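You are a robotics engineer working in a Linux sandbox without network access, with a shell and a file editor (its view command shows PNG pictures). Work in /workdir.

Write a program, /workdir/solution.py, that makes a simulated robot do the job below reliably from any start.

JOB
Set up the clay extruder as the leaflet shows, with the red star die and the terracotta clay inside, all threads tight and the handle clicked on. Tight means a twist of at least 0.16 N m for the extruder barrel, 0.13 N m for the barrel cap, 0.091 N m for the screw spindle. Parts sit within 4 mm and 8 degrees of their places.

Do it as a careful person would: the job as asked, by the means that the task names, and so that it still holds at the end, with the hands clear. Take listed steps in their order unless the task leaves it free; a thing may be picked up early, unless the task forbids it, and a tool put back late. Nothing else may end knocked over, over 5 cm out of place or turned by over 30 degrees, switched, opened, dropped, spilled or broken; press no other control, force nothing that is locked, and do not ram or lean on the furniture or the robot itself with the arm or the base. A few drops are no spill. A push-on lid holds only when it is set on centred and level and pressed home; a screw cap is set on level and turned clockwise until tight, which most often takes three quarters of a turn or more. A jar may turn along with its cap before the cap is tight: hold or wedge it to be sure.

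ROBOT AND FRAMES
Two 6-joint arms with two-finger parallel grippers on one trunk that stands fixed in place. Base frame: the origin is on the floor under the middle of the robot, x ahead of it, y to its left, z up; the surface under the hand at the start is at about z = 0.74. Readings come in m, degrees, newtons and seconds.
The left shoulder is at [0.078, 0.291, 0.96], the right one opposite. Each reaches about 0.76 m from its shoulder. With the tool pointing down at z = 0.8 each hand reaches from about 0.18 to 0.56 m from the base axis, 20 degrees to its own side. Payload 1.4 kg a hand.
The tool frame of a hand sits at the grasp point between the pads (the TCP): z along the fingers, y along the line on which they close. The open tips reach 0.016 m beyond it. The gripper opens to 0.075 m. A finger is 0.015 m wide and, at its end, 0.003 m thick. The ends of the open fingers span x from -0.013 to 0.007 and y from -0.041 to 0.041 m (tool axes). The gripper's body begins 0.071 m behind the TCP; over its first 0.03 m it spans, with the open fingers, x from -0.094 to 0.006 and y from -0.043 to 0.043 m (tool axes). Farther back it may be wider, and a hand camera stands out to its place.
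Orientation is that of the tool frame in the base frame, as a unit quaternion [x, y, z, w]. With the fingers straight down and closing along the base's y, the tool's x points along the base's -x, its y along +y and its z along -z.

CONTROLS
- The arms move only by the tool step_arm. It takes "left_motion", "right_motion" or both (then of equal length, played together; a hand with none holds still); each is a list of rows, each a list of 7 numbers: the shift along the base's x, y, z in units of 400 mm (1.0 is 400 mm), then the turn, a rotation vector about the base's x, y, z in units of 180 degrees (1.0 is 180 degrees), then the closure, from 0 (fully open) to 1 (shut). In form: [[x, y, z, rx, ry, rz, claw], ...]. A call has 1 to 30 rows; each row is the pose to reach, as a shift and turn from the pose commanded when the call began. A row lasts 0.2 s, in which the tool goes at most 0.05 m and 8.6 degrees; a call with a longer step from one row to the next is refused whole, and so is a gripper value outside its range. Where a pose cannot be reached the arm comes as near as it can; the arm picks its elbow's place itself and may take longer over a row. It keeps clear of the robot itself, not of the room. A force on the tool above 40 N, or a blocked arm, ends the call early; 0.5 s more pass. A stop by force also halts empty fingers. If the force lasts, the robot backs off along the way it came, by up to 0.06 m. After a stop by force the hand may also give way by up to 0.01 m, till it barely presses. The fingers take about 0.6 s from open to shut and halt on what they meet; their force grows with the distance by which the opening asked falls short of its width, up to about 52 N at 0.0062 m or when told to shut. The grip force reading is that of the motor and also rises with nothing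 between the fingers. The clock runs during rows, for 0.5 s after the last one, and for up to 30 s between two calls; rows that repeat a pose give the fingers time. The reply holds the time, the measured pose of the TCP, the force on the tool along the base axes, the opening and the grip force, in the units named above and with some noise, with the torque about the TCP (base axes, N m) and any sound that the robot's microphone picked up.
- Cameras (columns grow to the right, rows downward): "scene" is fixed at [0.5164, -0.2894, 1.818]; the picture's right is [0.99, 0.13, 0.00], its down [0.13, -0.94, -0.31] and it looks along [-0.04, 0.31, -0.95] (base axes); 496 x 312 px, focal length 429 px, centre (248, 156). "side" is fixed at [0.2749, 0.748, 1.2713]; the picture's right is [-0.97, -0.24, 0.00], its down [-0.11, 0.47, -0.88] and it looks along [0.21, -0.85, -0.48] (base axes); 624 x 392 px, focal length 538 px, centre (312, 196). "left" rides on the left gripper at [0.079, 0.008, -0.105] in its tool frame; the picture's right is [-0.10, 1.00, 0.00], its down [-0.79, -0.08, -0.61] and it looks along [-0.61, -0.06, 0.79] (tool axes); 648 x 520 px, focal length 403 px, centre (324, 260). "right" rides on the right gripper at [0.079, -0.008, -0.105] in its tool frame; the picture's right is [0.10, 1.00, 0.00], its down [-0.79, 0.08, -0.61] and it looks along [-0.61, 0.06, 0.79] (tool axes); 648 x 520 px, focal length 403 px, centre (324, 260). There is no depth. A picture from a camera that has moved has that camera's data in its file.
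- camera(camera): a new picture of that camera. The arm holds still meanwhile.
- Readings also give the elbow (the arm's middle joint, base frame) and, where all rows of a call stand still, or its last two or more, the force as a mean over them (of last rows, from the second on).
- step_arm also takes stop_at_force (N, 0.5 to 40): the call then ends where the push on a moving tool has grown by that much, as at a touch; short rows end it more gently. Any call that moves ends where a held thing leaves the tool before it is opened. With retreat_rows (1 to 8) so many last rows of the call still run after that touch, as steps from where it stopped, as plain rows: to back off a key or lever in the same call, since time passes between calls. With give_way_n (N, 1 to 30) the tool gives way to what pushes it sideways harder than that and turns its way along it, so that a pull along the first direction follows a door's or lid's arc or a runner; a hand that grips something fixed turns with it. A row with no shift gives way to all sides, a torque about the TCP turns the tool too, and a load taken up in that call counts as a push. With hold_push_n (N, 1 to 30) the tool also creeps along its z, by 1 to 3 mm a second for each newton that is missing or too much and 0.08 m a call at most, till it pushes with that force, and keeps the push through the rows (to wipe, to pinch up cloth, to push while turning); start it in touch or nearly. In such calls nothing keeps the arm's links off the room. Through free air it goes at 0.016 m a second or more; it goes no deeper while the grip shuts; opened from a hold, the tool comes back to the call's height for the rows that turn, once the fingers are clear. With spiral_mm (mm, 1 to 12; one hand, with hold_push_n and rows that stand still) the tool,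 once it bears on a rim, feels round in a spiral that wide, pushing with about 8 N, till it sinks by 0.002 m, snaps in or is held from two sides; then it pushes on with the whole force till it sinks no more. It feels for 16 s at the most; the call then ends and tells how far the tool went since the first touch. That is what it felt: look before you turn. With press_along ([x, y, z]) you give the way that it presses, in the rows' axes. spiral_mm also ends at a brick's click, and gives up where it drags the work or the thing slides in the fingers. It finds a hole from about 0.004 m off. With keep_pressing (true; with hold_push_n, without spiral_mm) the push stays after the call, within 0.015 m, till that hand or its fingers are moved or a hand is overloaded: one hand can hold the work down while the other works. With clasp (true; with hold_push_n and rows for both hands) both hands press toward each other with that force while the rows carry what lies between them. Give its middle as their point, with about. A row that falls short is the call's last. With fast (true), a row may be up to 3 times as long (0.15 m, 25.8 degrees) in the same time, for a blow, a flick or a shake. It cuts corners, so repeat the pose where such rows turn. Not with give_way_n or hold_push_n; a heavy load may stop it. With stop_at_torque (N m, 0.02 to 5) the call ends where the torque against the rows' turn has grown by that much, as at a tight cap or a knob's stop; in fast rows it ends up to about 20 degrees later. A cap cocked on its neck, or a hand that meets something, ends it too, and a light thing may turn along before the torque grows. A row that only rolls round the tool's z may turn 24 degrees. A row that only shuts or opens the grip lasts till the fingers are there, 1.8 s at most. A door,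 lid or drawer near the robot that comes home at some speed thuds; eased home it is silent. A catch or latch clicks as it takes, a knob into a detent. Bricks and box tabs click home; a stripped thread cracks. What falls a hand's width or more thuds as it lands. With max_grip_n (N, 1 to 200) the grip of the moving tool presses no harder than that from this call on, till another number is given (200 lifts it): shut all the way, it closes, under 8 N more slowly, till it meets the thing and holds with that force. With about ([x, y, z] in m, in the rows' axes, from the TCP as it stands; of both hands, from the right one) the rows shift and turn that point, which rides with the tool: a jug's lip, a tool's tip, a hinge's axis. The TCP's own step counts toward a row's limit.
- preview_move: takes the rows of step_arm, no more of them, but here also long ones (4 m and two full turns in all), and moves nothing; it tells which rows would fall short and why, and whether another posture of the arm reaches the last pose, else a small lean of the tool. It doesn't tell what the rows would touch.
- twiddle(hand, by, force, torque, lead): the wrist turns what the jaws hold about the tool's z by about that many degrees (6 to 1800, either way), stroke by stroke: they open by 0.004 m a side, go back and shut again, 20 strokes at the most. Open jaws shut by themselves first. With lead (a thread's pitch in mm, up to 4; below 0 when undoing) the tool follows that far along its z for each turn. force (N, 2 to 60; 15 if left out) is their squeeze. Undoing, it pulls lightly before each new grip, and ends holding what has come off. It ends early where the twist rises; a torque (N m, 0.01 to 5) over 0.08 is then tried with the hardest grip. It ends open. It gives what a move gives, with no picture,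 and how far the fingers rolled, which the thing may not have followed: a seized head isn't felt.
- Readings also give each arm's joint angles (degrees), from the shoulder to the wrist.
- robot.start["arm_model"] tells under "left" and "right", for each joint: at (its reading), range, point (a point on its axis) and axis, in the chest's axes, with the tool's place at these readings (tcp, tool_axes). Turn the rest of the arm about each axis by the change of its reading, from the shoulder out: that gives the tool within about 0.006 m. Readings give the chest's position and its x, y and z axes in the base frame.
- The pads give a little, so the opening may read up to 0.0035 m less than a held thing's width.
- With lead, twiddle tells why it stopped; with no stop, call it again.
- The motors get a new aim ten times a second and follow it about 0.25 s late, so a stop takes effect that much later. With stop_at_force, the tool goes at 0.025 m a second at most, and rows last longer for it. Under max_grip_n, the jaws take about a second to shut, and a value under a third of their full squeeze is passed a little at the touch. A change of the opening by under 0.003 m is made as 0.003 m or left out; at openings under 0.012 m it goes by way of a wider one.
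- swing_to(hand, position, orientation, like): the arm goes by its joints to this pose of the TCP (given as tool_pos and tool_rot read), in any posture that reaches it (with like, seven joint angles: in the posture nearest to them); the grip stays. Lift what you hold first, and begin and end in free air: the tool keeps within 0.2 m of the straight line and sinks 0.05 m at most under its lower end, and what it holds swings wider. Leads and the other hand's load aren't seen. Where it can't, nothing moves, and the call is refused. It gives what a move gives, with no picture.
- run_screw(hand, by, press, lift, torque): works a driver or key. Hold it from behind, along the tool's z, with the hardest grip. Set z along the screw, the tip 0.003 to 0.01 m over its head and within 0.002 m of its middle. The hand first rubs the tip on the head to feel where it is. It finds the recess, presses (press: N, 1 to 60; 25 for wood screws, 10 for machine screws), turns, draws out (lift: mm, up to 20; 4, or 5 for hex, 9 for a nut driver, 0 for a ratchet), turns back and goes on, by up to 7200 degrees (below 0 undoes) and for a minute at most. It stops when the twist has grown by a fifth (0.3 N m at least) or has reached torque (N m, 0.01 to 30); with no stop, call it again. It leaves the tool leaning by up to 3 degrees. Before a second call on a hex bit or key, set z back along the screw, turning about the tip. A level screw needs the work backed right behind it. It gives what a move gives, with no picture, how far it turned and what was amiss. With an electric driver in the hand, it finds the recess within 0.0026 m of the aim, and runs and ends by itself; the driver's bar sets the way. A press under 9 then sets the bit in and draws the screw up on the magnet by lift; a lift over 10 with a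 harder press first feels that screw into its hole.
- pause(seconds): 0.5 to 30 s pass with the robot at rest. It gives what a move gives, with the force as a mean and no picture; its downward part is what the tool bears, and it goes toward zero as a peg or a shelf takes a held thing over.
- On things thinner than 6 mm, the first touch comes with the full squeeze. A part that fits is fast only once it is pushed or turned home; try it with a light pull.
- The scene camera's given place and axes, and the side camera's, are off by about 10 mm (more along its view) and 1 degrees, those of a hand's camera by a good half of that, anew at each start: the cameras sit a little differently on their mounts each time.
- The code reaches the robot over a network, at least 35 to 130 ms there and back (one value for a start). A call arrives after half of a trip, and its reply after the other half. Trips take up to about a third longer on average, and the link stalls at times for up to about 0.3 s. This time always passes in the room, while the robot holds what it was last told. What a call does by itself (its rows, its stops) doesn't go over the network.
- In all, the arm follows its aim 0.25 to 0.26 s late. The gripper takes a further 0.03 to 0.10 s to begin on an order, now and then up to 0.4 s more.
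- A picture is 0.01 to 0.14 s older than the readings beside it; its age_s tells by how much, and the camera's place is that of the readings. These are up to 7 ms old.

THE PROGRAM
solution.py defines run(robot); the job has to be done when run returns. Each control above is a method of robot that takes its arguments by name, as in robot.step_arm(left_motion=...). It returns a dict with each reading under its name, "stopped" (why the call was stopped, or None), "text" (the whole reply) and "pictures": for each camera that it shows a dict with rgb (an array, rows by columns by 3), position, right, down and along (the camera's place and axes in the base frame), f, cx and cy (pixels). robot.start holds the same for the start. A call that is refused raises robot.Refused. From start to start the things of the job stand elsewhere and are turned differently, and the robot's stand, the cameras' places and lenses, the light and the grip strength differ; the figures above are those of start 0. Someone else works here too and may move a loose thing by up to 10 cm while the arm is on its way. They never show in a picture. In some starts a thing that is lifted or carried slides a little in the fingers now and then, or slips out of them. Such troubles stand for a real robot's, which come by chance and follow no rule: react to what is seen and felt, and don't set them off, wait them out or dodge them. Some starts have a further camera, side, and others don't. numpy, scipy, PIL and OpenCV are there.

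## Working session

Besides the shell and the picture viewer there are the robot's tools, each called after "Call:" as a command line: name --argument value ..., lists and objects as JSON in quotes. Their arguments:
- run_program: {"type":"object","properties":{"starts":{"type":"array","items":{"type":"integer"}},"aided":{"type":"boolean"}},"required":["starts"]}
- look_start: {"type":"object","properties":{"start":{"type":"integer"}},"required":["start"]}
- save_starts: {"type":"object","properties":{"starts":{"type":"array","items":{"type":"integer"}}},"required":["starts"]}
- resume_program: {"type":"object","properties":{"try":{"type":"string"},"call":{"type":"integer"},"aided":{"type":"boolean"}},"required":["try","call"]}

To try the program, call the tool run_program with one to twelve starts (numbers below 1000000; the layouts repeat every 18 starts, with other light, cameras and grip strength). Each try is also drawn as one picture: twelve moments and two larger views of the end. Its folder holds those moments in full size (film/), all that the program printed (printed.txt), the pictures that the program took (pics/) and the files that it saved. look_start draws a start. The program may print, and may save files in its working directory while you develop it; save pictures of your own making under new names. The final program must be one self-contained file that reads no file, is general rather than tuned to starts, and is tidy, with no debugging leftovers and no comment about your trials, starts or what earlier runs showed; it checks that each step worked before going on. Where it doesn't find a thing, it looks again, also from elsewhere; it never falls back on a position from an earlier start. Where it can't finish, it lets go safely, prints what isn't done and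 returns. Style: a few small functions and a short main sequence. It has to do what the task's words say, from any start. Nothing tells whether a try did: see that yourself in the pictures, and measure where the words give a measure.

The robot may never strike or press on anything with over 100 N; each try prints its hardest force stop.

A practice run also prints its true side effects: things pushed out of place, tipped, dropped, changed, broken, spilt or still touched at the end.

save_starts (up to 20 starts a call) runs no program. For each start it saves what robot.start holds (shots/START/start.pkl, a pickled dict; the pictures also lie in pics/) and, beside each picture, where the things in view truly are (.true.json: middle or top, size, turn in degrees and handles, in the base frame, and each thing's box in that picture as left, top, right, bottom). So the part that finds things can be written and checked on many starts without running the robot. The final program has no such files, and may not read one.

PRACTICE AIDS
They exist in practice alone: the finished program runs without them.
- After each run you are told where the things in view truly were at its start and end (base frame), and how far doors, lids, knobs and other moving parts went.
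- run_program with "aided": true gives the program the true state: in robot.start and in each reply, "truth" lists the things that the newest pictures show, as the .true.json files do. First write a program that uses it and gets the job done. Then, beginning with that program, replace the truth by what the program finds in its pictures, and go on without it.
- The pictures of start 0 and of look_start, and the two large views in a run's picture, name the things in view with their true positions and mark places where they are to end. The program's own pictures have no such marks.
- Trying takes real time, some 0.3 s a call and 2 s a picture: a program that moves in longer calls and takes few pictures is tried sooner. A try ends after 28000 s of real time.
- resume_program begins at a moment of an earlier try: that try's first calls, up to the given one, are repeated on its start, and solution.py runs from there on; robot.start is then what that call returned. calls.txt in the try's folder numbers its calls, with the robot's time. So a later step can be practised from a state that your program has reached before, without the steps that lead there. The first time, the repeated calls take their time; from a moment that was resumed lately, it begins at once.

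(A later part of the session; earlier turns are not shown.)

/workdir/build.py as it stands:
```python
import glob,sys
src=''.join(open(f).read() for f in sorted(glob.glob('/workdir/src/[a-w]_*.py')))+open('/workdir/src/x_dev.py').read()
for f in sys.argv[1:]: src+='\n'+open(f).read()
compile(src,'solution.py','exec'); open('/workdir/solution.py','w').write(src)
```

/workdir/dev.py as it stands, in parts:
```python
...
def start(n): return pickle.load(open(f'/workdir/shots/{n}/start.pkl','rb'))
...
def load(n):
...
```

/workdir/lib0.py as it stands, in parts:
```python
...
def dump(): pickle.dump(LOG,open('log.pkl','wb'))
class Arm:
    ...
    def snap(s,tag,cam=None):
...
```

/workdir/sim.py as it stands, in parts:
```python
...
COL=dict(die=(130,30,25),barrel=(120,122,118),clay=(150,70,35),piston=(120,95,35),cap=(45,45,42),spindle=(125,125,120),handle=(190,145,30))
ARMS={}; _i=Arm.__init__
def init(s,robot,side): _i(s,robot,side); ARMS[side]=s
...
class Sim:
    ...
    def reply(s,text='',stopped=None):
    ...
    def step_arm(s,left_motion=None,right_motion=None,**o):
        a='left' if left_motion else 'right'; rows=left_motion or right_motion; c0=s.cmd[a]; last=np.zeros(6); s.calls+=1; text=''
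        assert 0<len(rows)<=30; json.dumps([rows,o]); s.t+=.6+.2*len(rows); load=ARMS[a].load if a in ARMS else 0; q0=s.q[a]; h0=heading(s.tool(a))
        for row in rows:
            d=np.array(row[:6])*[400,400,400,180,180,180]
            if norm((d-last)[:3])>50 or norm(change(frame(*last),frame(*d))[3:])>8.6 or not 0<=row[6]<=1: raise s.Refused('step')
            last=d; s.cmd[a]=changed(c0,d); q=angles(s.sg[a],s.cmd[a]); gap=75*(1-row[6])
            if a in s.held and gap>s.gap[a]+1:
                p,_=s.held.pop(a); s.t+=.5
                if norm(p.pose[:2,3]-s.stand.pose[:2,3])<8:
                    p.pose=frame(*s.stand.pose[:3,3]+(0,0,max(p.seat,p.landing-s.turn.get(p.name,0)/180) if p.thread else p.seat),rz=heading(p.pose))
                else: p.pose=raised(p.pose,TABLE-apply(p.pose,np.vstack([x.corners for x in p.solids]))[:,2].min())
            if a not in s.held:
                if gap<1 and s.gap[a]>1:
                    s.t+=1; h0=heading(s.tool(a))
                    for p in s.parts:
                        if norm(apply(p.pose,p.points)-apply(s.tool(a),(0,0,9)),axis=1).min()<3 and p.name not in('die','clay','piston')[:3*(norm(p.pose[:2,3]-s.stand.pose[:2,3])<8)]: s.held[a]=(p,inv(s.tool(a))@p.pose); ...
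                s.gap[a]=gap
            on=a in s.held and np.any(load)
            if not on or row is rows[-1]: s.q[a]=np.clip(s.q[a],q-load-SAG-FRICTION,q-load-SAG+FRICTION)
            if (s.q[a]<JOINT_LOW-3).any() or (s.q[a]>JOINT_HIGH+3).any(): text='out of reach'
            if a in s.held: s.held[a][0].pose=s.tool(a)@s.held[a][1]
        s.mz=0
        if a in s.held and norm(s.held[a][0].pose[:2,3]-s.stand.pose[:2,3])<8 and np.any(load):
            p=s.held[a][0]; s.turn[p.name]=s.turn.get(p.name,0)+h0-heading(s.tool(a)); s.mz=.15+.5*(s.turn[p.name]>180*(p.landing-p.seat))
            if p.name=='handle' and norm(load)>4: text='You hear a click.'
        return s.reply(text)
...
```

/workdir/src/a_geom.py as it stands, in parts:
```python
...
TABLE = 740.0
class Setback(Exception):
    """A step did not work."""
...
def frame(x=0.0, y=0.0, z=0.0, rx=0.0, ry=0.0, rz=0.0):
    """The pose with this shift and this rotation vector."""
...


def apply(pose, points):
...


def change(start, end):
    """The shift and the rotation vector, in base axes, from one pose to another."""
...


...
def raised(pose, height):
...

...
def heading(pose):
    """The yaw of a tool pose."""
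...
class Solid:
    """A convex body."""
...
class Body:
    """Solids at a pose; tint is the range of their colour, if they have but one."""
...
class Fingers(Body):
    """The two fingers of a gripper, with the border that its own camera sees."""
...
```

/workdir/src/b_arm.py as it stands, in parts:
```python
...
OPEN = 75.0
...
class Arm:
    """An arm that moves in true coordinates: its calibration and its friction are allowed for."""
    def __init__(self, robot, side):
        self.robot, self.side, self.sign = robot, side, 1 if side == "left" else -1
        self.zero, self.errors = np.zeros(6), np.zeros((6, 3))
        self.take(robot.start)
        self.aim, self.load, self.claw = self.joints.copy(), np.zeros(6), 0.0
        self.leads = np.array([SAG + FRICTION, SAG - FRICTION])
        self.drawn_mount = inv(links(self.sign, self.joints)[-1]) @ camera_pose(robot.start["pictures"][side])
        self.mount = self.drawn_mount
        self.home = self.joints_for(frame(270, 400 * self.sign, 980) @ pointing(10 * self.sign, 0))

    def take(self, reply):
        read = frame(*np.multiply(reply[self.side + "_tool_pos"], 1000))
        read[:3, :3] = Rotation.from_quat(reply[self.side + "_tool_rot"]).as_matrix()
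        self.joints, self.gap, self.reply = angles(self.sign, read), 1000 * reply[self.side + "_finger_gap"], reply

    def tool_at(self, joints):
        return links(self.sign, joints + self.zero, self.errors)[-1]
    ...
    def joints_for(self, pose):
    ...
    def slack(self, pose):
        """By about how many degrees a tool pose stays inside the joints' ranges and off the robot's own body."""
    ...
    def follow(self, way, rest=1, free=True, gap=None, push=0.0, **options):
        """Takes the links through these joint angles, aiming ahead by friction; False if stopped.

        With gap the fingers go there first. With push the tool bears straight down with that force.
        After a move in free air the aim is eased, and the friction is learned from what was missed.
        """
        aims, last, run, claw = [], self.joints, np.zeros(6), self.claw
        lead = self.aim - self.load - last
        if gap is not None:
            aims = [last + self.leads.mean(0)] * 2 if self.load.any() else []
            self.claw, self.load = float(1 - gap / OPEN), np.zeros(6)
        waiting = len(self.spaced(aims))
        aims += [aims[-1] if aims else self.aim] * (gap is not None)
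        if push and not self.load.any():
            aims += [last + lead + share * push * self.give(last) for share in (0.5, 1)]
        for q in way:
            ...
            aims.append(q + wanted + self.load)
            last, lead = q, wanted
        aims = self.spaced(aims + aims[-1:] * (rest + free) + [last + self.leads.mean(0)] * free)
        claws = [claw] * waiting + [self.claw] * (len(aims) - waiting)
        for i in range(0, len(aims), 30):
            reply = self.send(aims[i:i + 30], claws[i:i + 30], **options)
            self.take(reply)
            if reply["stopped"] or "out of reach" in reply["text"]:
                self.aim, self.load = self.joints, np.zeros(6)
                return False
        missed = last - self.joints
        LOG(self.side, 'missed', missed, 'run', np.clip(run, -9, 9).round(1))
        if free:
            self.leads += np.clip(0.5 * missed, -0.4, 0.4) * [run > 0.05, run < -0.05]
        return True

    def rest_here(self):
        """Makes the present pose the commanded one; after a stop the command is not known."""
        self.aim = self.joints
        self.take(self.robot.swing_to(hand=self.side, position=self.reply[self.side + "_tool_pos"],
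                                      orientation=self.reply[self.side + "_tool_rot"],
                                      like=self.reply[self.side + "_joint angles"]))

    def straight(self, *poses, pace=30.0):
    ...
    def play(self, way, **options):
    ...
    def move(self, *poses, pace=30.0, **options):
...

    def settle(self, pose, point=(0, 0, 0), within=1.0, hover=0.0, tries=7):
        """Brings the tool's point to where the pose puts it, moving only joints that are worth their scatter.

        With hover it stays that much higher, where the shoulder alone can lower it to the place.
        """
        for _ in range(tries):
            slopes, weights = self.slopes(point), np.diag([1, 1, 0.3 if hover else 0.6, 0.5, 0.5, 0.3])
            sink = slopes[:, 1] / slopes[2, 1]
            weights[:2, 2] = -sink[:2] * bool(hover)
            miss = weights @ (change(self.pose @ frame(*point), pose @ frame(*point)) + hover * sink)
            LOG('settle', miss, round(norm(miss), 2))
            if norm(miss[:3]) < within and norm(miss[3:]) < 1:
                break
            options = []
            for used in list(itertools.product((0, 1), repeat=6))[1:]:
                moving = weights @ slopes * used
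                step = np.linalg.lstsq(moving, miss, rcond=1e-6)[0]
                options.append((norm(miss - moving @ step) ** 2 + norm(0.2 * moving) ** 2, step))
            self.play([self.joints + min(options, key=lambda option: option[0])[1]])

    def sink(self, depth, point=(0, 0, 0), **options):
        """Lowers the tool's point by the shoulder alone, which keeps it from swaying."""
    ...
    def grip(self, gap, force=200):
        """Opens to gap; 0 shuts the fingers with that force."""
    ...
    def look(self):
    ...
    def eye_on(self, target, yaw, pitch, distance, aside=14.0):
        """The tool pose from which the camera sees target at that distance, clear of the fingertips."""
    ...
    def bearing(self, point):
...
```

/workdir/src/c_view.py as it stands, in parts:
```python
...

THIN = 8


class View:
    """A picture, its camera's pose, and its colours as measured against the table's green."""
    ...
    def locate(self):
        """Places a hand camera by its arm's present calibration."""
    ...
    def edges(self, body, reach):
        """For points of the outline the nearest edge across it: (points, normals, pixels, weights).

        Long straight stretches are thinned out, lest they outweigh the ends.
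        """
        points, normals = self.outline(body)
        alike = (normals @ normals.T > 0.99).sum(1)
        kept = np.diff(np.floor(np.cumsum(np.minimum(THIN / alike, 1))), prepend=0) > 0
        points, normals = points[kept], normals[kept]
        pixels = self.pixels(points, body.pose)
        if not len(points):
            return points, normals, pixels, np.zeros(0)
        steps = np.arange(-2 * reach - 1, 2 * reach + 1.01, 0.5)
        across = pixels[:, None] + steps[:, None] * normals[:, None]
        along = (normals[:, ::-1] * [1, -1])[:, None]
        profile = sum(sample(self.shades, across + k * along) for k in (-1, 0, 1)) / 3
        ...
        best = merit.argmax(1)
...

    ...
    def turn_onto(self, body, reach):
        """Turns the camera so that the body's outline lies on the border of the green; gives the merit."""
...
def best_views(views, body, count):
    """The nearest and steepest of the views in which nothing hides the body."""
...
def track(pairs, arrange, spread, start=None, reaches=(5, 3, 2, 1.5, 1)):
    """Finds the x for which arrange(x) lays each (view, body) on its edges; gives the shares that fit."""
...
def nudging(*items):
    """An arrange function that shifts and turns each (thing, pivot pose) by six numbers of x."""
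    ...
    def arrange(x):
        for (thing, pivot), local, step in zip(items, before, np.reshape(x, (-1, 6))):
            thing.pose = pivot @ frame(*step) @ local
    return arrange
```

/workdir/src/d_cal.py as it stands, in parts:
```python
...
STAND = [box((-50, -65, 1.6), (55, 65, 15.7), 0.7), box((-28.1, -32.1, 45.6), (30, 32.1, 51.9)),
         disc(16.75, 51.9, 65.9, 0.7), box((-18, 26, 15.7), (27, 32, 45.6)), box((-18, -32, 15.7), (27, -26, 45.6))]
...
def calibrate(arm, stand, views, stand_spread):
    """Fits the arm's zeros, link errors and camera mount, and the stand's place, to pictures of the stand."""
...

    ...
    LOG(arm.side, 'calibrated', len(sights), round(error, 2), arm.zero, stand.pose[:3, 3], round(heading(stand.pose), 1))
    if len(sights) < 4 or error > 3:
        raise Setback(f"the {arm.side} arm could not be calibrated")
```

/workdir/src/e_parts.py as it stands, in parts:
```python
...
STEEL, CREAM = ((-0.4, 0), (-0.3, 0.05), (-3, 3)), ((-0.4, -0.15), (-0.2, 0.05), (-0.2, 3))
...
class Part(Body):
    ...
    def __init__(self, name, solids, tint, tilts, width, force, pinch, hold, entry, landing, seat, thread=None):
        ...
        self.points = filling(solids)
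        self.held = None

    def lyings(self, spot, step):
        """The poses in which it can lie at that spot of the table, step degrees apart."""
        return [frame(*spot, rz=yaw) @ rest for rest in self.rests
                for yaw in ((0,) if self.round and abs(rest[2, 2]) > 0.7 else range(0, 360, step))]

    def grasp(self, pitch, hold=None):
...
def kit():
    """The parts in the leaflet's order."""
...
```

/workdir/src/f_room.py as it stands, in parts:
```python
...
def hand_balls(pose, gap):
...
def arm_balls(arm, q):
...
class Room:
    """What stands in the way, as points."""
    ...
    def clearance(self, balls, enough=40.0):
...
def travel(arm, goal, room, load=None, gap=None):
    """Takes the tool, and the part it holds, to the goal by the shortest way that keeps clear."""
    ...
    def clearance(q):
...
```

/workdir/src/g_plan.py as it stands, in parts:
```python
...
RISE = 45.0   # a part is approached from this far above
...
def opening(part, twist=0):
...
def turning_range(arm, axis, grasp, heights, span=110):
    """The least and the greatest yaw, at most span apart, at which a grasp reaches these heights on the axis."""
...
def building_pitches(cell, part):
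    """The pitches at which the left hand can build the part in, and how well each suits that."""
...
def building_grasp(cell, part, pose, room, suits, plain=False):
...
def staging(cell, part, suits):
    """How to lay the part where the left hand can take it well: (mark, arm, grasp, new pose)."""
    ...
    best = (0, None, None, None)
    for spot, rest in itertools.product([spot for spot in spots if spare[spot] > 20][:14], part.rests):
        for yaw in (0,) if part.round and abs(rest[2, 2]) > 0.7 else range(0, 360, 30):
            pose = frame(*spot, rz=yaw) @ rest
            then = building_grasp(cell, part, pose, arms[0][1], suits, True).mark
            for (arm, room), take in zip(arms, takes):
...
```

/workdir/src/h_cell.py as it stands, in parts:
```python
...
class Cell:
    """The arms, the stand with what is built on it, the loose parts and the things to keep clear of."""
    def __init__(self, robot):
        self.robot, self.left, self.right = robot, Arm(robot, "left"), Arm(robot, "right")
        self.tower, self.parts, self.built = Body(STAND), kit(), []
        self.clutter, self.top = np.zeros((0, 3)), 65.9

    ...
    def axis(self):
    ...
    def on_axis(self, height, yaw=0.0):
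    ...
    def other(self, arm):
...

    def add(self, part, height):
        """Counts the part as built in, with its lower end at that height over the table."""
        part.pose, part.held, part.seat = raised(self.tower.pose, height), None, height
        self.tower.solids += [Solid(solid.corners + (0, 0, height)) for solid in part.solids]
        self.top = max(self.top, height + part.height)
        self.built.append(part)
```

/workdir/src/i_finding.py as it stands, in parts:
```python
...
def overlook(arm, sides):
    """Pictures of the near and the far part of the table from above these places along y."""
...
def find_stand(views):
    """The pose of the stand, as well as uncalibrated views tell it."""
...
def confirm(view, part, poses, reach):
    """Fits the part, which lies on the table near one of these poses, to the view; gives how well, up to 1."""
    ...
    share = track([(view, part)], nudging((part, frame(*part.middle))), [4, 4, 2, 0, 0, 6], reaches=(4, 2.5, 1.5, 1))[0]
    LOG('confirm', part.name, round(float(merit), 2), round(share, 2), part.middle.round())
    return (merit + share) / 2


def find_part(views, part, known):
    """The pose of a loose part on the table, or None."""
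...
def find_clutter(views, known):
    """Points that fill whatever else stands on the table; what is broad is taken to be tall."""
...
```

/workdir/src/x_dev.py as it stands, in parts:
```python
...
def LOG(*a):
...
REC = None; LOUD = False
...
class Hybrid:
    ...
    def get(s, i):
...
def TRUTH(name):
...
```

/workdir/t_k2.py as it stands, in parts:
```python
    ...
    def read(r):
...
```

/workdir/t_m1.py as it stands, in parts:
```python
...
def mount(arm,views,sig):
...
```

```bash
cd /workdir && python3 - <<'E'
def sub(p,*pairs):
    s=open(p).read()
    for a,b in zip(pairs[::2],pairs[1::2]):
        assert s.count(a)==1,(p,a,s.count(a)); s=s.replace(a,b)
    open(p,'w').write(s)
sub('src/c_view.py',"THIN = 8\n\n\n","","np.minimum(THIN / alike, 1)","np.minimum(8 / alike, 1)",
'''            thing.pose = pivot @ frame(*step) @ local
    return arrange
''','''            thing.pose = pivot @ frame(*step) @ local
    return arrange


def best_fit(view, body, guesses, pivot, spread):
    """Tracks the body from the first pose and, unless that fits well, from the others; gives the share that fits."""
    fits = []
    for body.pose in guesses:
        share = track([(view, body)], nudging((body, pivot)), spread, reaches=(8, 5, 3, 2, 1.5, 1))[0]
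        fits.append((share - 0.15 * bool(fits), share, body.pose))
        if share > 0.8:
            break
    _, share, body.pose = max(fits, key=lambda fit: fit[0])
    LOG('  fit', getattr(body, 'name', 'tower'), [round(float(fit[1]), 2) for fit in fits], change(guesses[0], body.pose).round(1))
    return share
''')
sub('src/b_arm.py',
"        self.zero, self.errors = np.zeros(6), np.zeros((6, 3))\n",
"        self.zero, self.errors, self.calibrated, self.stopped = np.zeros(6), np.zeros((6, 3)), False, False\n",
'''        aims, last, run, claw = [], self.joints, np.zeros(6), self.claw
''','''        if way and self.stopped:
            self.rest_here()
        aims, last, run, claw = [], self.joints, np.zeros(6), self.claw
''',
'''                self.aim, self.load = self.joints, np.zeros(6)
''','''                LOG(self.side, 'STOPPED', reply['stopped'], [l for l in reply['text'].split('\\n') if 'reach' in l])
                self.aim, self.load, self.stopped = self.joints, np.zeros(6), True
''',
'''        self.aim = self.joints
        self.take(self.robot.swing''','''        self.aim, self.stopped = self.joints, False
        self.take(self.robot.swing''',
"hover=0.0, tries=7)","hover=0.0, tries=5)")
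sub('src/d_cal.py',
'''    if len(sights) < 4 or error > 3:
        raise''','''    arm.calibrated = len(sights) > 3 and error < 3
    if not arm.calibrated:
        arm.zero, arm.errors = np.zeros(6), np.zeros((6, 3))
        raise''')
sub('src/e_parts.py',
'''        self.held = None

    def lyings(self, spot, step):
        """The poses in which it can lie at that spot of the table, step degrees apart."""
        return [frame(*spot, rz=yaw) @ rest for rest in self.rests
                for yaw in ((0,) if self.round and abs(rest[2, 2]) > 0.7 else range(0, 360, step))]
''','''        self.state, self.holder, self.held, self.origin = "loose", None, None, None

    def turned(self, pose, yaw):
        """The pose, turned about the vertical through the part's middle."""
        middle = apply(pose, (0, 0, self.height / 2))
        return frame(*middle, rz=yaw) @ frame(*-middle) @ pose

    def turnings(self, pose, step):
        """The pose turned in all the ways that differ, step degrees apart."""
        half = 180 if self.round else 90
        return [pose] if self.round and abs(pose[2, 2]) > 0.7 else [self.turned(pose, yaw) for yaw in range(-half, half, step)]

    def lyings(self, spot, step):
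        """The poses in which it can lie at that spot of the table."""
        return [pose for rest in self.rests for pose in self.turnings(frame(*spot) @ rest, step)]
''')
sub('src/g_plan.py',
'''    for spot, rest in itertools.product([spot for spot in spots if spare[spot] > 20][:14], part.rests):
        for yaw in (0,) if part.round and abs(rest[2, 2]) > 0.7 else range(0, 360, 30):
            pose = frame(*spot, rz=yaw) @ rest
''','''    for spot in [spot for spot in spots if spare[spot] > 20][:14]:
        for pose in part.lyings(spot, 30):
''')
sub('src/h_cell.py',
"self.tower, self.parts, self.built = Body(STAND), kit(), []","self.tower, self.parts = Body(STAND), kit()",
'''    def add(self, part, height):
        """Counts the part as built in, with its lower end at that height over the table."""
        part.pose, part.held, part.seat = raised(self.tower.pose, height), None, height
        self.tower.solids += [Solid(solid.corners + (0, 0, height)) for solid in part.solids]
        self.top = max(self.top, height + part.height)
        self.built.append(part)
''','''    def add(self, part):
        """Counts the part as built in."""
        part.pose, part.state = raised(self.tower.pose, part.seat), "built"
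        self.tower.solids += [Solid(solid.corners + (0, 0, part.seat)) for solid in part.solids]
        self.top = max(self.top, part.seat + part.height)
''')
s=open('src/i_finding.py').read().rstrip('\n')
s+='''


def learn_arm(cell, arm, views):
    """Calibrates the arm on the stand. The left arm comes first and fixes the stand's place."""
    if not any(map(fit_mount, [View(cell.robot.start["pictures"][arm.side], arm), *views])):
        raise Setback(f"the {arm.side} camera does not show the fingers")
    for view in views:
        view.locate()
    first = arm is cell.left
    stand = Body(STAND, find_stand(views) if first else cell.tower.pose, CREAM)
    calibrate(arm, stand, views, [40, 40, 8] if first else [0.01] * 3)
    cell.tower.pose = stand.pose
    for view in views:
        view.locate()


def survey(cell, aside):
    """Finds the stand, the loose parts and the clutter, looking from that far aside of the usual places."""
    views, tower = [], cell.tower
    for arm, sides in ((cell.left, (430, 130)), (cell.right, (-130,))):
        own = overlook(arm, np.add(sides, aside))
        if not arm.calibrated:
            learn_arm(cell, arm, own)
        arm.play([arm.home])
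        views += own
    found = find_stand(views)
    if norm(change(tower.pose, found)) > 15:
        tower.pose = found
        for view in best_views(views, tower, 1):
            confirm(view, tower, [found], 12)
    known = [tower]
    for view in views:
        view.screens.append(tower)
    for part in sorted(cell.parts, key=lambda part: -len(part.points)):
        if part.state in ("loose", "offered"):
            part.pose = find_part(views, part, known)
            part.state = part.state if part.pose is None else "loose"
        if part.state != "loose":
            part.pose = raised(tower.pose, part.seat if part.state == "built" else part.landing)
        known += [part] * (part.pose is not None)
    cell.clutter = find_clutter(views, known)
    SAVE(cell, f'survey{REC.n}')


'''
s=s.replace("LOG('confirm', part.name,","LOG('confirm', getattr(part, 'name', 'tower'),")
open('src/i_finding.py','w').write(s)
E
cat > src/j_handling.py <<'E'
# ---------------------------------------------------------------- taking and laying down

def park(cell, arm):
    if norm(arm.joints - arm.home) > 8:
        travel(arm, arm.tool_at(arm.home), cell.room(arm))


def find_in_hand(part, view):
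    """Fits the held part to the picture, wherever between the fingers it has slid."""
    arm = part.holder
    pivot = arm.pose @ frame(*part.pinch)
    guesses = [pivot @ frame(ry=turn) @ inv(pivot) @ arm.pose @ part.held @ frame(z=-slide)
               for slide, turn in [(0, 0), (6, 0), (-6, 0), (0, 10), (0, -10), (11, 0), (0, 22), (0, -22)]]
    if arm.gap < part.width - 6 or best_fit(view, part, guesses, pivot, [2.5, 0.7, 2.5, 1, 5, 1]) < 0.4:
        part.holder = None
        raise Setback(f"the {part.name} is not in the hand")
    part.held = inv(arm.pose) @ part.pose


def find_below(arm, part):
    """Looks at the part on the table from close by."""
    if confirm(arm.look(), part, part.turnings(part.pose, 10), 30) < 0.4:
        raise Setback(f"the {part.name} is not where it was")
    TLOG(None, part)


def pick(cell, arm, part, grasp):
    """Takes the part and lifts it; False if it lies too far from where the grasp was planned."""
    LOG('PICK', part.name, arm.side, round(grasp.mark, 2), grasp.pitch, grasp.twist, 't', arm.reply['t'])
    park(cell, cell.other(arm))
    planned, hand = part.pose, part.grasp(grasp.pitch)
    travel(arm, raised(grasp.pose @ hand, RISE), cell.room(arm), gap=opening(part, grasp.twist))
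    find_below(arm, part)
    LOG('  pregrasp', change(planned, part.pose).round(1))
    if norm(change(planned, part.pose)) > 20:
        return False
    goal = part.pose @ inv(planned) @ grasp.pose @ hand
    arm.move(raised(goal, 14))
    arm.settle(raised(goal, 12), part.pinch, 2.5, tries=2)
    arm.move(goal)
    arm.settle(goal, part.pinch, 1.5, tries=4)
    LOG('  miss', change(goal, arm.pose).round(1))
    arm.grip(0, part.force)
    LOG('  gap', round(arm.gap, 1))
    if abs(arm.gap - part.width + 1.5) > 4:
        raise Setback(f"the fingers missed the {part.name}")
    part.holder, part.origin = arm, goal @ inv(hand)
    part.held = frame(*(inv(arm.pose) @ goal)[:3, 3] * [1, 0, 1]) @ inv(hand)
    arm.move(raised(goal, RISE))
    find_in_hand(part, arm.look())
    TLOG(cell, part)
    return True


def let_go(arm, part):
    """Opens the fingers and draws them back."""
    arm.grip(opening(part))
    part.holder = None
    arm.move(arm.pose @ frame(z=-20), raised(arm.pose @ frame(z=-35), 20))


def lay_down(cell, part, pose):
    arm = part.holder
    travel(arm, raised(pose @ inv(part.held), RISE), cell.room(arm, part), part)
    find_in_hand(part, arm.look())
    goal = pose @ inv(part.held)
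    arm.move(raised(goal, 10))
    arm.move(raised(goal, -1), free=False, pace=6)
    arm.play([arm.joints], free=False, push=1.5)
    LOG('  laid', change(goal, arm.pose).round(1), arm.reply[arm.side + '_force'])
    arm.grip(opening(part))
    part.pose, part.holder, part.state = pose, None, "loose"
    arm.move(raised(arm.pose, RISE))
    find_below(arm, part)


def fetch(cell, part):
    """Gets the part into the left hand, held fit for building, and gives the pitch; may lay it elsewhere first."""
    suits = building_pitches(cell, part)
    for moves in range(6):
        grasp = building_grasp(cell, part, part.pose, cell.room(cell.left, part), suits)
        if grasp.mark < 0.5 - 0.2 * moves or not grasp.mark:
            mark, arm, take, pose = staging(cell, part, suits)
            if mark > 1.5 * grasp.mark:
                if pick(cell, arm, part, take):
                    lay_down(cell, part, pose)
                continue
        if grasp.mark and pick(cell, cell.left, part, grasp):
            return grasp.pitch
    raise Setback(f"there is no way to take the {part.name}")


E
cat > src/k_building.py <<'E'
# ---------------------------------------------------------------- building

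PUSH = 8.0   # N; bearing down keeps the loose stand from turning along


def watch(cell, height, poses):
    """Takes the right camera to where it sees the tower from the side, clear of these left tool poses."""
    left, right, target = cell.left, cell.right, cell.axis + (0, 0, height)
    busy = Room([np.vstack([hand_balls(p, left.gap), arm_balls(left, left.joints_for(p))])[:, :3] for p in poses])
    room, options = cell.room(right), []
    for yaw, pitch, distance in itertools.product((0, 15, 30, 45), (0, 10, 20, 30, 40), (300, 350, 400, 450, 520)):
        pose = right.eye_on(target, right.bearing(target) + yaw, pitch, distance)
        if right.slack(pose) > 5 and pose[2, 3] > TABLE + 90 and room.clearance(hand_balls(pose, right.gap)) > 25:
            sight = target - apply(pose, right.mount[:3, 3])
            apart = math.degrees(math.atan2(sight[1], sight[0])) - left.bearing(target)
            balls = np.vstack([hand_balls(pose, right.gap), arm_balls(right, right.joints_for(pose))])
            mark = busy.clearance(balls, 120) / 10 - abs(apart - 85) / 20 - abs(pitch - 10) / 10 - distance / 100
            options.append((mark, pose))
    if not options:
        raise Setback("the right camera cannot get a view of the stand")
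    travel(right, max(options, key=lambda option: option[0])[1], room)


def two_views(cell, part):
    """Pictures of the tower from both hands, roughly laid on it."""
    left, tower = cell.left, cell.tower
    own, side = left.look(), cell.right.look()
    own.screens += [part, tower]
    across = own.pose[:3, 0] * [1, 1, 0]
    guesses = [frame(*across * step) @ raised(tower.pose, up) for step, up in [(0, 0), (7, 0), (-7, 0), (0, 5), (0, -5), (14, 0), (-14, 0)]]
    best_fit(own, tower, guesses, tower.pose, [2, 2, 2, 0, 0, 1])
    side.screens.append(Fingers(left.pose, left.gap))
    side.turn_onto(tower, 24)
    side.screens += [part, tower]
    return own, side


def fit_both(cell, part, views, pivot, spread):
    """Fits the part and the tower to both views; gives the shares of the part and of the tower in each."""
    tower = cell.tower
    arrange = nudging((part, pivot), (tower, tower.pose), (views[1], cell.on_axis(cell.top)))
    shares = track([(view, body) for body in (part, tower) for view in views], arrange,
                   [*spread, 2, 2, 2, 0, 0, 1, 3, 3, 3, 0.4, 0.4, 0.4], reaches=(6, 4, 3, 2, 1.5, 1))
    LOG('both', np.round(shares, 2), 'part', np.r_[change(tower.pose, part.pose)[:3], part.pose[:2, 2] * 57.3].round(1), 'tower', cell.axis.round(1))
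    TLOG(cell, part)
    if shares[3] < 0.45:
        raise Setback("the stand is not where it was")
    return shares[:2], shares[2:]


def gauge(cell, part):
    """Measures how the held part and the tower stand to each other."""
    left = cell.left
    part.pose = left.pose @ part.held
    views = two_views(cell, part)
    if track([(views[0], part)], lambda x: None, [1], reaches=(1.5,))[0] < 0.45:
        find_in_hand(part, views[0])
    fit_both(cell, part, views, left.pose @ frame(*part.pinch), [1.5, 0.7, 1.5, 1, 3, 1])
    part.held = inv(left.pose) @ part.pose


def measure(cell, part, height):
    """How high the released part stands upright on the tower; None if it is not seen there."""
    part.pose = cell.on_axis(height)
    views = two_views(cell, part)
    part.pose = cell.on_axis(height)
    shares, _ = fit_both(cell, part, views, part.pose, [1, 1, 2, 1.5, 1.5, 0])
    offset = change(cell.on_axis(0), part.pose)
    return offset[2] if max(shares) > 0.6 and norm(offset[:2]) < 3 and norm(offset[3:5]) < 6 else None


def over(cell, part, height, yaw):
    """The tool pose, at that yaw, that holds the part upright on the tower's axis."""
    return cell.on_axis(height, yaw - heading(inv(part.held))) @ inv(part.held)


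def held_height(cell, part):
    return (cell.left.pose @ part.held)[2, 3] - cell.axis[2]


def set_on(cell, part, yaws):
    """Brings the held part over the tower, centres it and lowers it until it has gone in."""
    left, yaw = cell.left, yaws[1]
    travel(left, over(cell, part, part.entry + 22, yaw), cell.room(left, part), part)
    part.pose, part.state = left.pose @ part.held, "offered"
    watch(cell, part.entry + 10, [over(cell, part, part.entry, turn) for turn in yaws])
    gauge(cell, part)
    for _ in range(4):
        left.move(over(cell, part, part.entry + 8, yaw))
        gauge(cell, part)
        left.settle(over(cell, part, part.entry, yaw), part.held[:3, 3], 1, 6)
        LOG('  settled', REL(cell, part))
        left.sink(held_height(cell, part) - max(part.landing - 2, part.entry - 7), free=False)
        LOG('  sunk', REL(cell, part), left.reply['left_force'])
        left.move(over(cell, part, part.landing, yaw), pace=4, free=False, push=2)
        LOG('  landed', REL(cell, part), left.reply['left_force'])
        gauge(cell, part)
        if held_height(cell, part) < (part.entry + part.landing) / 2 + 0.5:
            return
    raise Setback(f"the {part.name} does not go in")


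def click_on(cell, part):
    """Presses the held part down, ever harder, until it is heard to snap."""
    left = cell.left
    for push in range(8, 37, 4):
        left.play([left.joints_for(over(cell, part, part.seat, heading(left.pose)))], free=False, push=push, max_grip_n=200)
        LOG('  press', push, REL(cell, part), left.reply['left_force'], 'snap' in left.reply['text'])
        TLOG(cell, part)
        if "snap" in left.reply["text"]:
            return
    raise Setback(f"the {part.name} does not click on")


def arc(cell, hand, height, start, end):
    """The joint angles that take a grasp round the tower's axis."""
    yaws = np.linspace(start, end, 2 + int(abs(end - start) / 7.5))[1:]
    return [cell.left.joints_for(cell.on_axis(height, yaw) @ hand) for yaw in yaws]


def start_thread(cell, part, yaws):
    """Gives the held part its first turn, so that it stands by itself."""
    hand = inv(cell.on_axis(0)) @ over(cell, part, 0, 0)
    cell.left.play(arc(cell, hand, held_height(cell, part), *yaws[::-1]), free=False, push=3)
    LOG('first', REL(cell, part), cell.left.reply['left_force'], cell.left.reply['left_moment'])


def stroke(cell, part, hand, height, yaws, idle):
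    """Takes a new grip and turns the part clockwise; gives the angle, or None if it is tight."""
    left, (low, yaw) = cell.left, yaws
    left.play(arc(cell, hand, height, heading(left.pose), yaw), gap=opening(part) + 5)
    left.settle(cell.on_axis(height, yaw) @ hand, part.pinch, 2, tries=3)
    SLOG(cell, part, '  back', hand, height)
    twist, gap = 1, 0
    while twist > 0.07 and yaw > low + 8:
        yaw -= 4
        left.play(arc(cell, hand, height, yaw, yaw), free=False, gap=gap, push=PUSH, max_grip_n=200)
        SLOG(cell, part, '  probe', hand, height)
        idle += [left.reply["left_moment"][2]] * (gap == 0)
        twist, gap = left.reply["left_moment"][2] - np.median(idle), None
        if twist > part.thread.twist:
            return None
    left.follow(arc(cell, hand, height, yaw, low), free=False, push=PUSH, stop_at_torque=0.22)
    SLOG(cell, part, 'stroke', hand, height)
    left.grip(opening(part) + 5)
    return yaws[1] - heading(left.pose)


def inspect(cell, part, hand, yaws, height):
    """Takes both cameras to the tower and measures the part that was set on it."""
    poses = [cell.on_axis(part.landing, yaw) @ hand for yaw in yaws]
    travel(cell.left, raised(poses[1] @ frame(z=-35), 20), cell.room(cell.left), gap=opening(part) + 5)
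    watch(cell, part.entry + 10, poses)
    return measure(cell, part, height)


def screw_down(cell, part):
    """Turns the part that stands on the tower until it is tight and home."""
    left, hand = cell.left, part.grasp(part.thread.pitch, part.thread.hold)
    yaws = turning_range(left, cell.axis, hand, (part.seat, part.landing), 100)
    height, idle = inspect(cell, part, hand, yaws, (part.landing + part.seat) / 2 if part.state == "turned" else part.landing), [0.15]
    if height is None:
        part.state = "loose"
        raise Setback(f"the {part.name} does not stand on the stand")
    part.state = "turned"
    left.move(cell.on_axis(height, yaws[1]) @ hand)
    for count in range(1, 40):
        angle = stroke(cell, part, hand, height, yaws, idle)
        if angle is None:
            let_go(left, part)
            if (measure(cell, part, height) or math.inf) > part.seat + 2:
                raise Setback(f"the {part.name} binds before it is home")
            return
        height = max(part.seat, height - angle / 360 * part.thread.lead)
        if count % 4 == 0:
            height = measure(cell, part, height) or height
    raise Setback(f"the {part.name} does not get tight")


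def check_seat(cell, part):
    """Makes sure that a part without a thread lies in its place; clay and piston sink out of sight."""
    pitch = max((suit, pitch) for pitch, suit in building_pitches(cell, part).items())[1]
    yaws = turning_range(cell.left, cell.axis, part.grasp(pitch), (part.landing - 5, part.entry + 25), 0)
    sinks = part.seat + part.height < cell.top
    height = inspect(cell, part, part.grasp(pitch), yaws, part.landing if sinks else part.seat)
    if height is not None if sinks else height is None or abs(height - part.seat) > 2.5:
        part.state = "loose"
        raise Setback(f"the {part.name} is not in its place")


def build_in(cell, part):
    if part.state == "loose":
        if part.pose is None:
            raise Setback(f"the {part.name} is not to be seen")
        hand = part.grasp(fetch(cell, part))
        yaws = turning_range(cell.left, cell.axis, hand, (part.landing - 5, part.entry + 25), 70 if part.thread else 0)
        SAVE(cell, part.name + '_held')
        set_on(cell, part, yaws)
        if part.name == "handle":
            click_on(cell, part)
        part.state = "set on"
        if part.thread:
            start_thread(cell, part, yaws)
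        let_go(cell.left, part)
    (screw_down if part.thread else check_seat)(cell, part)
    cell.add(part)
    SAVE(cell, part.name)


E
cat > src/l_main.py <<'E'
# ---------------------------------------------------------------- the job

def withdraw(cell):
    """Empties the hands and parks the arms. A part that is still held is laid back where it was taken."""
    for part in cell.parts:
        arm = part.holder
        if arm and part.state in ("loose", "offered"):
            arm.move(raised(arm.pose, 30))
            lay_down(cell, part, part.origin)
        part.holder = None
    for arm in (cell.right, cell.left):
        if arm.gap < OPEN - 3:
            arm.grip(min(OPEN, arm.gap + 20))
            arm.follow(arm.straight(arm.pose @ frame(z=-15), raised(arm.pose @ frame(z=-25), 25)))
        if cell.tower.pose is None:
            arm.play([arm.home])
        else:
            park(cell, arm)


def job(robot):
    cell = Cell(robot)
    for attempt in range(12):
        try:
            withdraw(cell)
            if attempt < 10 and any(part.state != "built" for part in cell.parts):
                survey(cell, (0, -60, 60)[attempt % 3])
                for part in cell.parts:
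                    if part.state != "built":
                        build_in(cell, part)
                withdraw(cell)
            break
        except (Setback, robot.Refused) as trouble:
            print("Setback:", trouble)
            LOG('SETBACK', trouble)
    undone = [part.name for part in cell.parts if part.state != "built"]
    print("Not built in: " + ", ".join(undone) if undone else "The extruder is set up.")


E
cat > e5.py <<'E'
NAMES=dict(die='star die',barrel='extruder barrel',clay='terracotta clay roll',piston='brass piston',cap='barrel cap',spindle='screw spindle',handle='tee handle')
def centre(name): return np.array(TRUTH(name)['centre'])*1000
def true_pose(part):
    t=TRUTH(NAMES[part.name])
    tilt={'barrel':frame(ry=95),'spindle':frame(ry=-90)}.get(part.name,np.eye(4)) if t['tilt']>45 else np.eye(4)
    return frame(*centre(t['name']))@frame(rz=t['yaw'])@tilt@frame(z=-part.height/2)
def TLOG(cell,part):
    t=TRUTH(NAMES[part.name]); st=TRUTH('extruder stand')
    if not t or not st: return
    d=centre(t['name'])-centre('extruder stand')+(2.5,0,33-part.height/2)
    if norm(d[:2])<30: LOG('   TRUTH',part.name,d.round(1),t['yaw'],t['tilt'],'stand',centre('extruder stand')[:2],st['yaw'])
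    else: LOG('   TRUTH',part.name,centre(t['name']),t['yaw'],t['tilt'],'model',part.middle.round(1))
def REL(cell,part):
    p=cell.left.pose@part.held; return np.r_[change(cell.tower.pose,p)[:3],p[:2,2]*57.3,heading(cell.left.pose)].round(1)
def SLOG(cell,part,tag,g,z):
    L=cell.left; r=L.reply; h=heading(L.pose); t=TRUTH(NAMES[part.name]); st=TRUTH('extruder stand')
    LOG(tag,'t',r['t'],round(h,1),change(cell.on_axis(z,h)@g,L.pose)[:3].round(1),'gap',round(L.gap,1),'F',r['left_force'],'Mz',r['left_moment'][2],'STOP'*bool(r['stopped']),*(('z',round(t['centre'][2]*1000-740-part.height/2,1),t['yaw'],t['tilt'],'stand',centre('extruder stand')[:2],st['yaw']) if t and st else ()))
def SAVE(cell,tag):
    S=dict(arms=[{k:v for k,v in a.__dict__.items() if k not in('robot',)} for a in (cell.left,cell.right)],parts=[(p.pose,p.held,p.state,p.origin,p.holder and p.holder.side) for p in cell.parts],tower=cell.tower.pose,clutter=cell.clutter,truth=REC.truth,n=REC.n)
    if type(REC.r).__name__!='Replay': pickle.dump(S,open(f'ck_{tag}.pkl','wb'))
    LOG('CHECKPOINT',tag,REC.n,'t',max(a.reply['t'] for a in (cell.left,cell.right)))
def restore(robot,f):
    S=pickle.load(open(f,'rb')); cell=Cell.__new__(Cell); cell.robot=robot; arms=[]
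    for d in S['arms']:
        a=Arm.__new__(Arm); a.__dict__.update(d); a.robot=robot; arms.append(a)
    cell.left,cell.right=arms; cell.tower=Body(STAND,S['tower']); cell.parts=kit(); cell.top=65.9; cell.clutter=S['clutter']
    for p,(p.pose,p.held,p.state,p.origin,side) in zip(cell.parts,S['parts']):
        p.holder=side and getattr(cell,side)
        if p.state=='built': cell.add(p)
    REC.truth=dict(S['truth'],**REC.truth)
    return cell
E
echo 'main=job' > m8.py; python3 build.py e5.py m8.py
python3 - <<'E'
p='/workdir/sim.py'; s=open(p).read()
s=s.replace("text='You hear a click.'","text='heard: snap'").replace("180*(p.landing-p.seat))","360/p.thread.lead*(p.landing-p.seat) if p.thread else 0)").replace("s.turn.get(p.name,0)/180)","s.turn.get(p.name,0)/360*p.thread.lead)")
s=s.replace("ARMS={}; _i","G['fit_mount']=lambda v:True\nARMS={}; _i")
open(p,'w').write(s)
E
export OMP_NUM_THREADS=1 OPENBLAS_NUM_THREADS=1; timeout 550 python3 sim.py 8
```

```text
The extruder is set up.
layout 8 calls 316 pics 121 sim 874 real 103 [('die', 0, 0, 62), ('bar', 0, 0, 57), ('cla', 0, 0, 75), ('pis', 0, 0, 125), ('cap', 0, 0, 142), ('spi', 0, 0, 148), ('han', 0, 0, 216)]
```

```bash
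cd /workdir && cat > ed.py <<'E'
def sub(p,*pairs):
    p='/workdir/src/'+p if '/' not in p else p
    s=open(p).read()
    for a,b in zip(pairs[::2],pairs[1::2]):
        assert s.count(a)==1,(p,a,s.count(a)); s=s.replace(a,b)
    open(p,'w').write(s)
E
python3 - <<'E'
from ed import sub
sub('b_arm.py',"        self.take(robot.start)\n","        self.snaps = 0\n        self.take(robot.start)\n",
'''1000 * reply[self.side + "_finger_gap"], reply
''','''1000 * reply[self.side + "_finger_gap"], reply
        self.snaps += "snap" in reply["text"]
''')
sub('k_building.py','''        if "snap" in left.reply["text"]:''','''        if left.snaps:''',
'''        set_on(cell, part, yaws)
        if part.name''','''        cell.left.snaps = 0
        set_on(cell, part, yaws)
        if part.name''')
sub('l_main.py',"arm.move(raised(arm.pose, 30))","arm.follow(arm.straight(raised(arm.pose, 30)))")
E
python3 build.py e5.py m8.py; python3 -c "
import pickle; s=pickle.load(open('/workdir/shots/3/start.pkl','rb')); print(s.keys()); print(s.get('text')[:300])"
```

```text
dict_keys(['stopped', 'text', 't', 'left_tool_pos', 'left_tool_rot', 'left_force', 'left_moment', 'left_finger_gap', 'left_gripper_force', 'left_joint angles', 'left_elbow', 'right_tool_pos', 'right_tool_rot', 'right_force', 'right_moment', 'right_finger_gap', 'right_gripper_force', 'right_joint angles', 'right_elbow', 'chest position', 'chest axes', 'pictures', 'arm_model'])
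t: 0.0
left_tool_pos: [0.2631, 0.4605, 1.0112]
left_tool_rot: [-0.005, 1.0, 0.006, -0.005]
left_force: [-0.7, -0.2, 0.5]
left_moment: [0.0, 0.01, 0.03]
left_finger_gap: 0.075
left_gripper_force: 0.1
left_joint angles: [-32.6, 5.4, 0.0, 91.9, 82.7, 90.9, -32.0]
left_elbow: [0.0981, 0.3241, 1.2231]
ri
```

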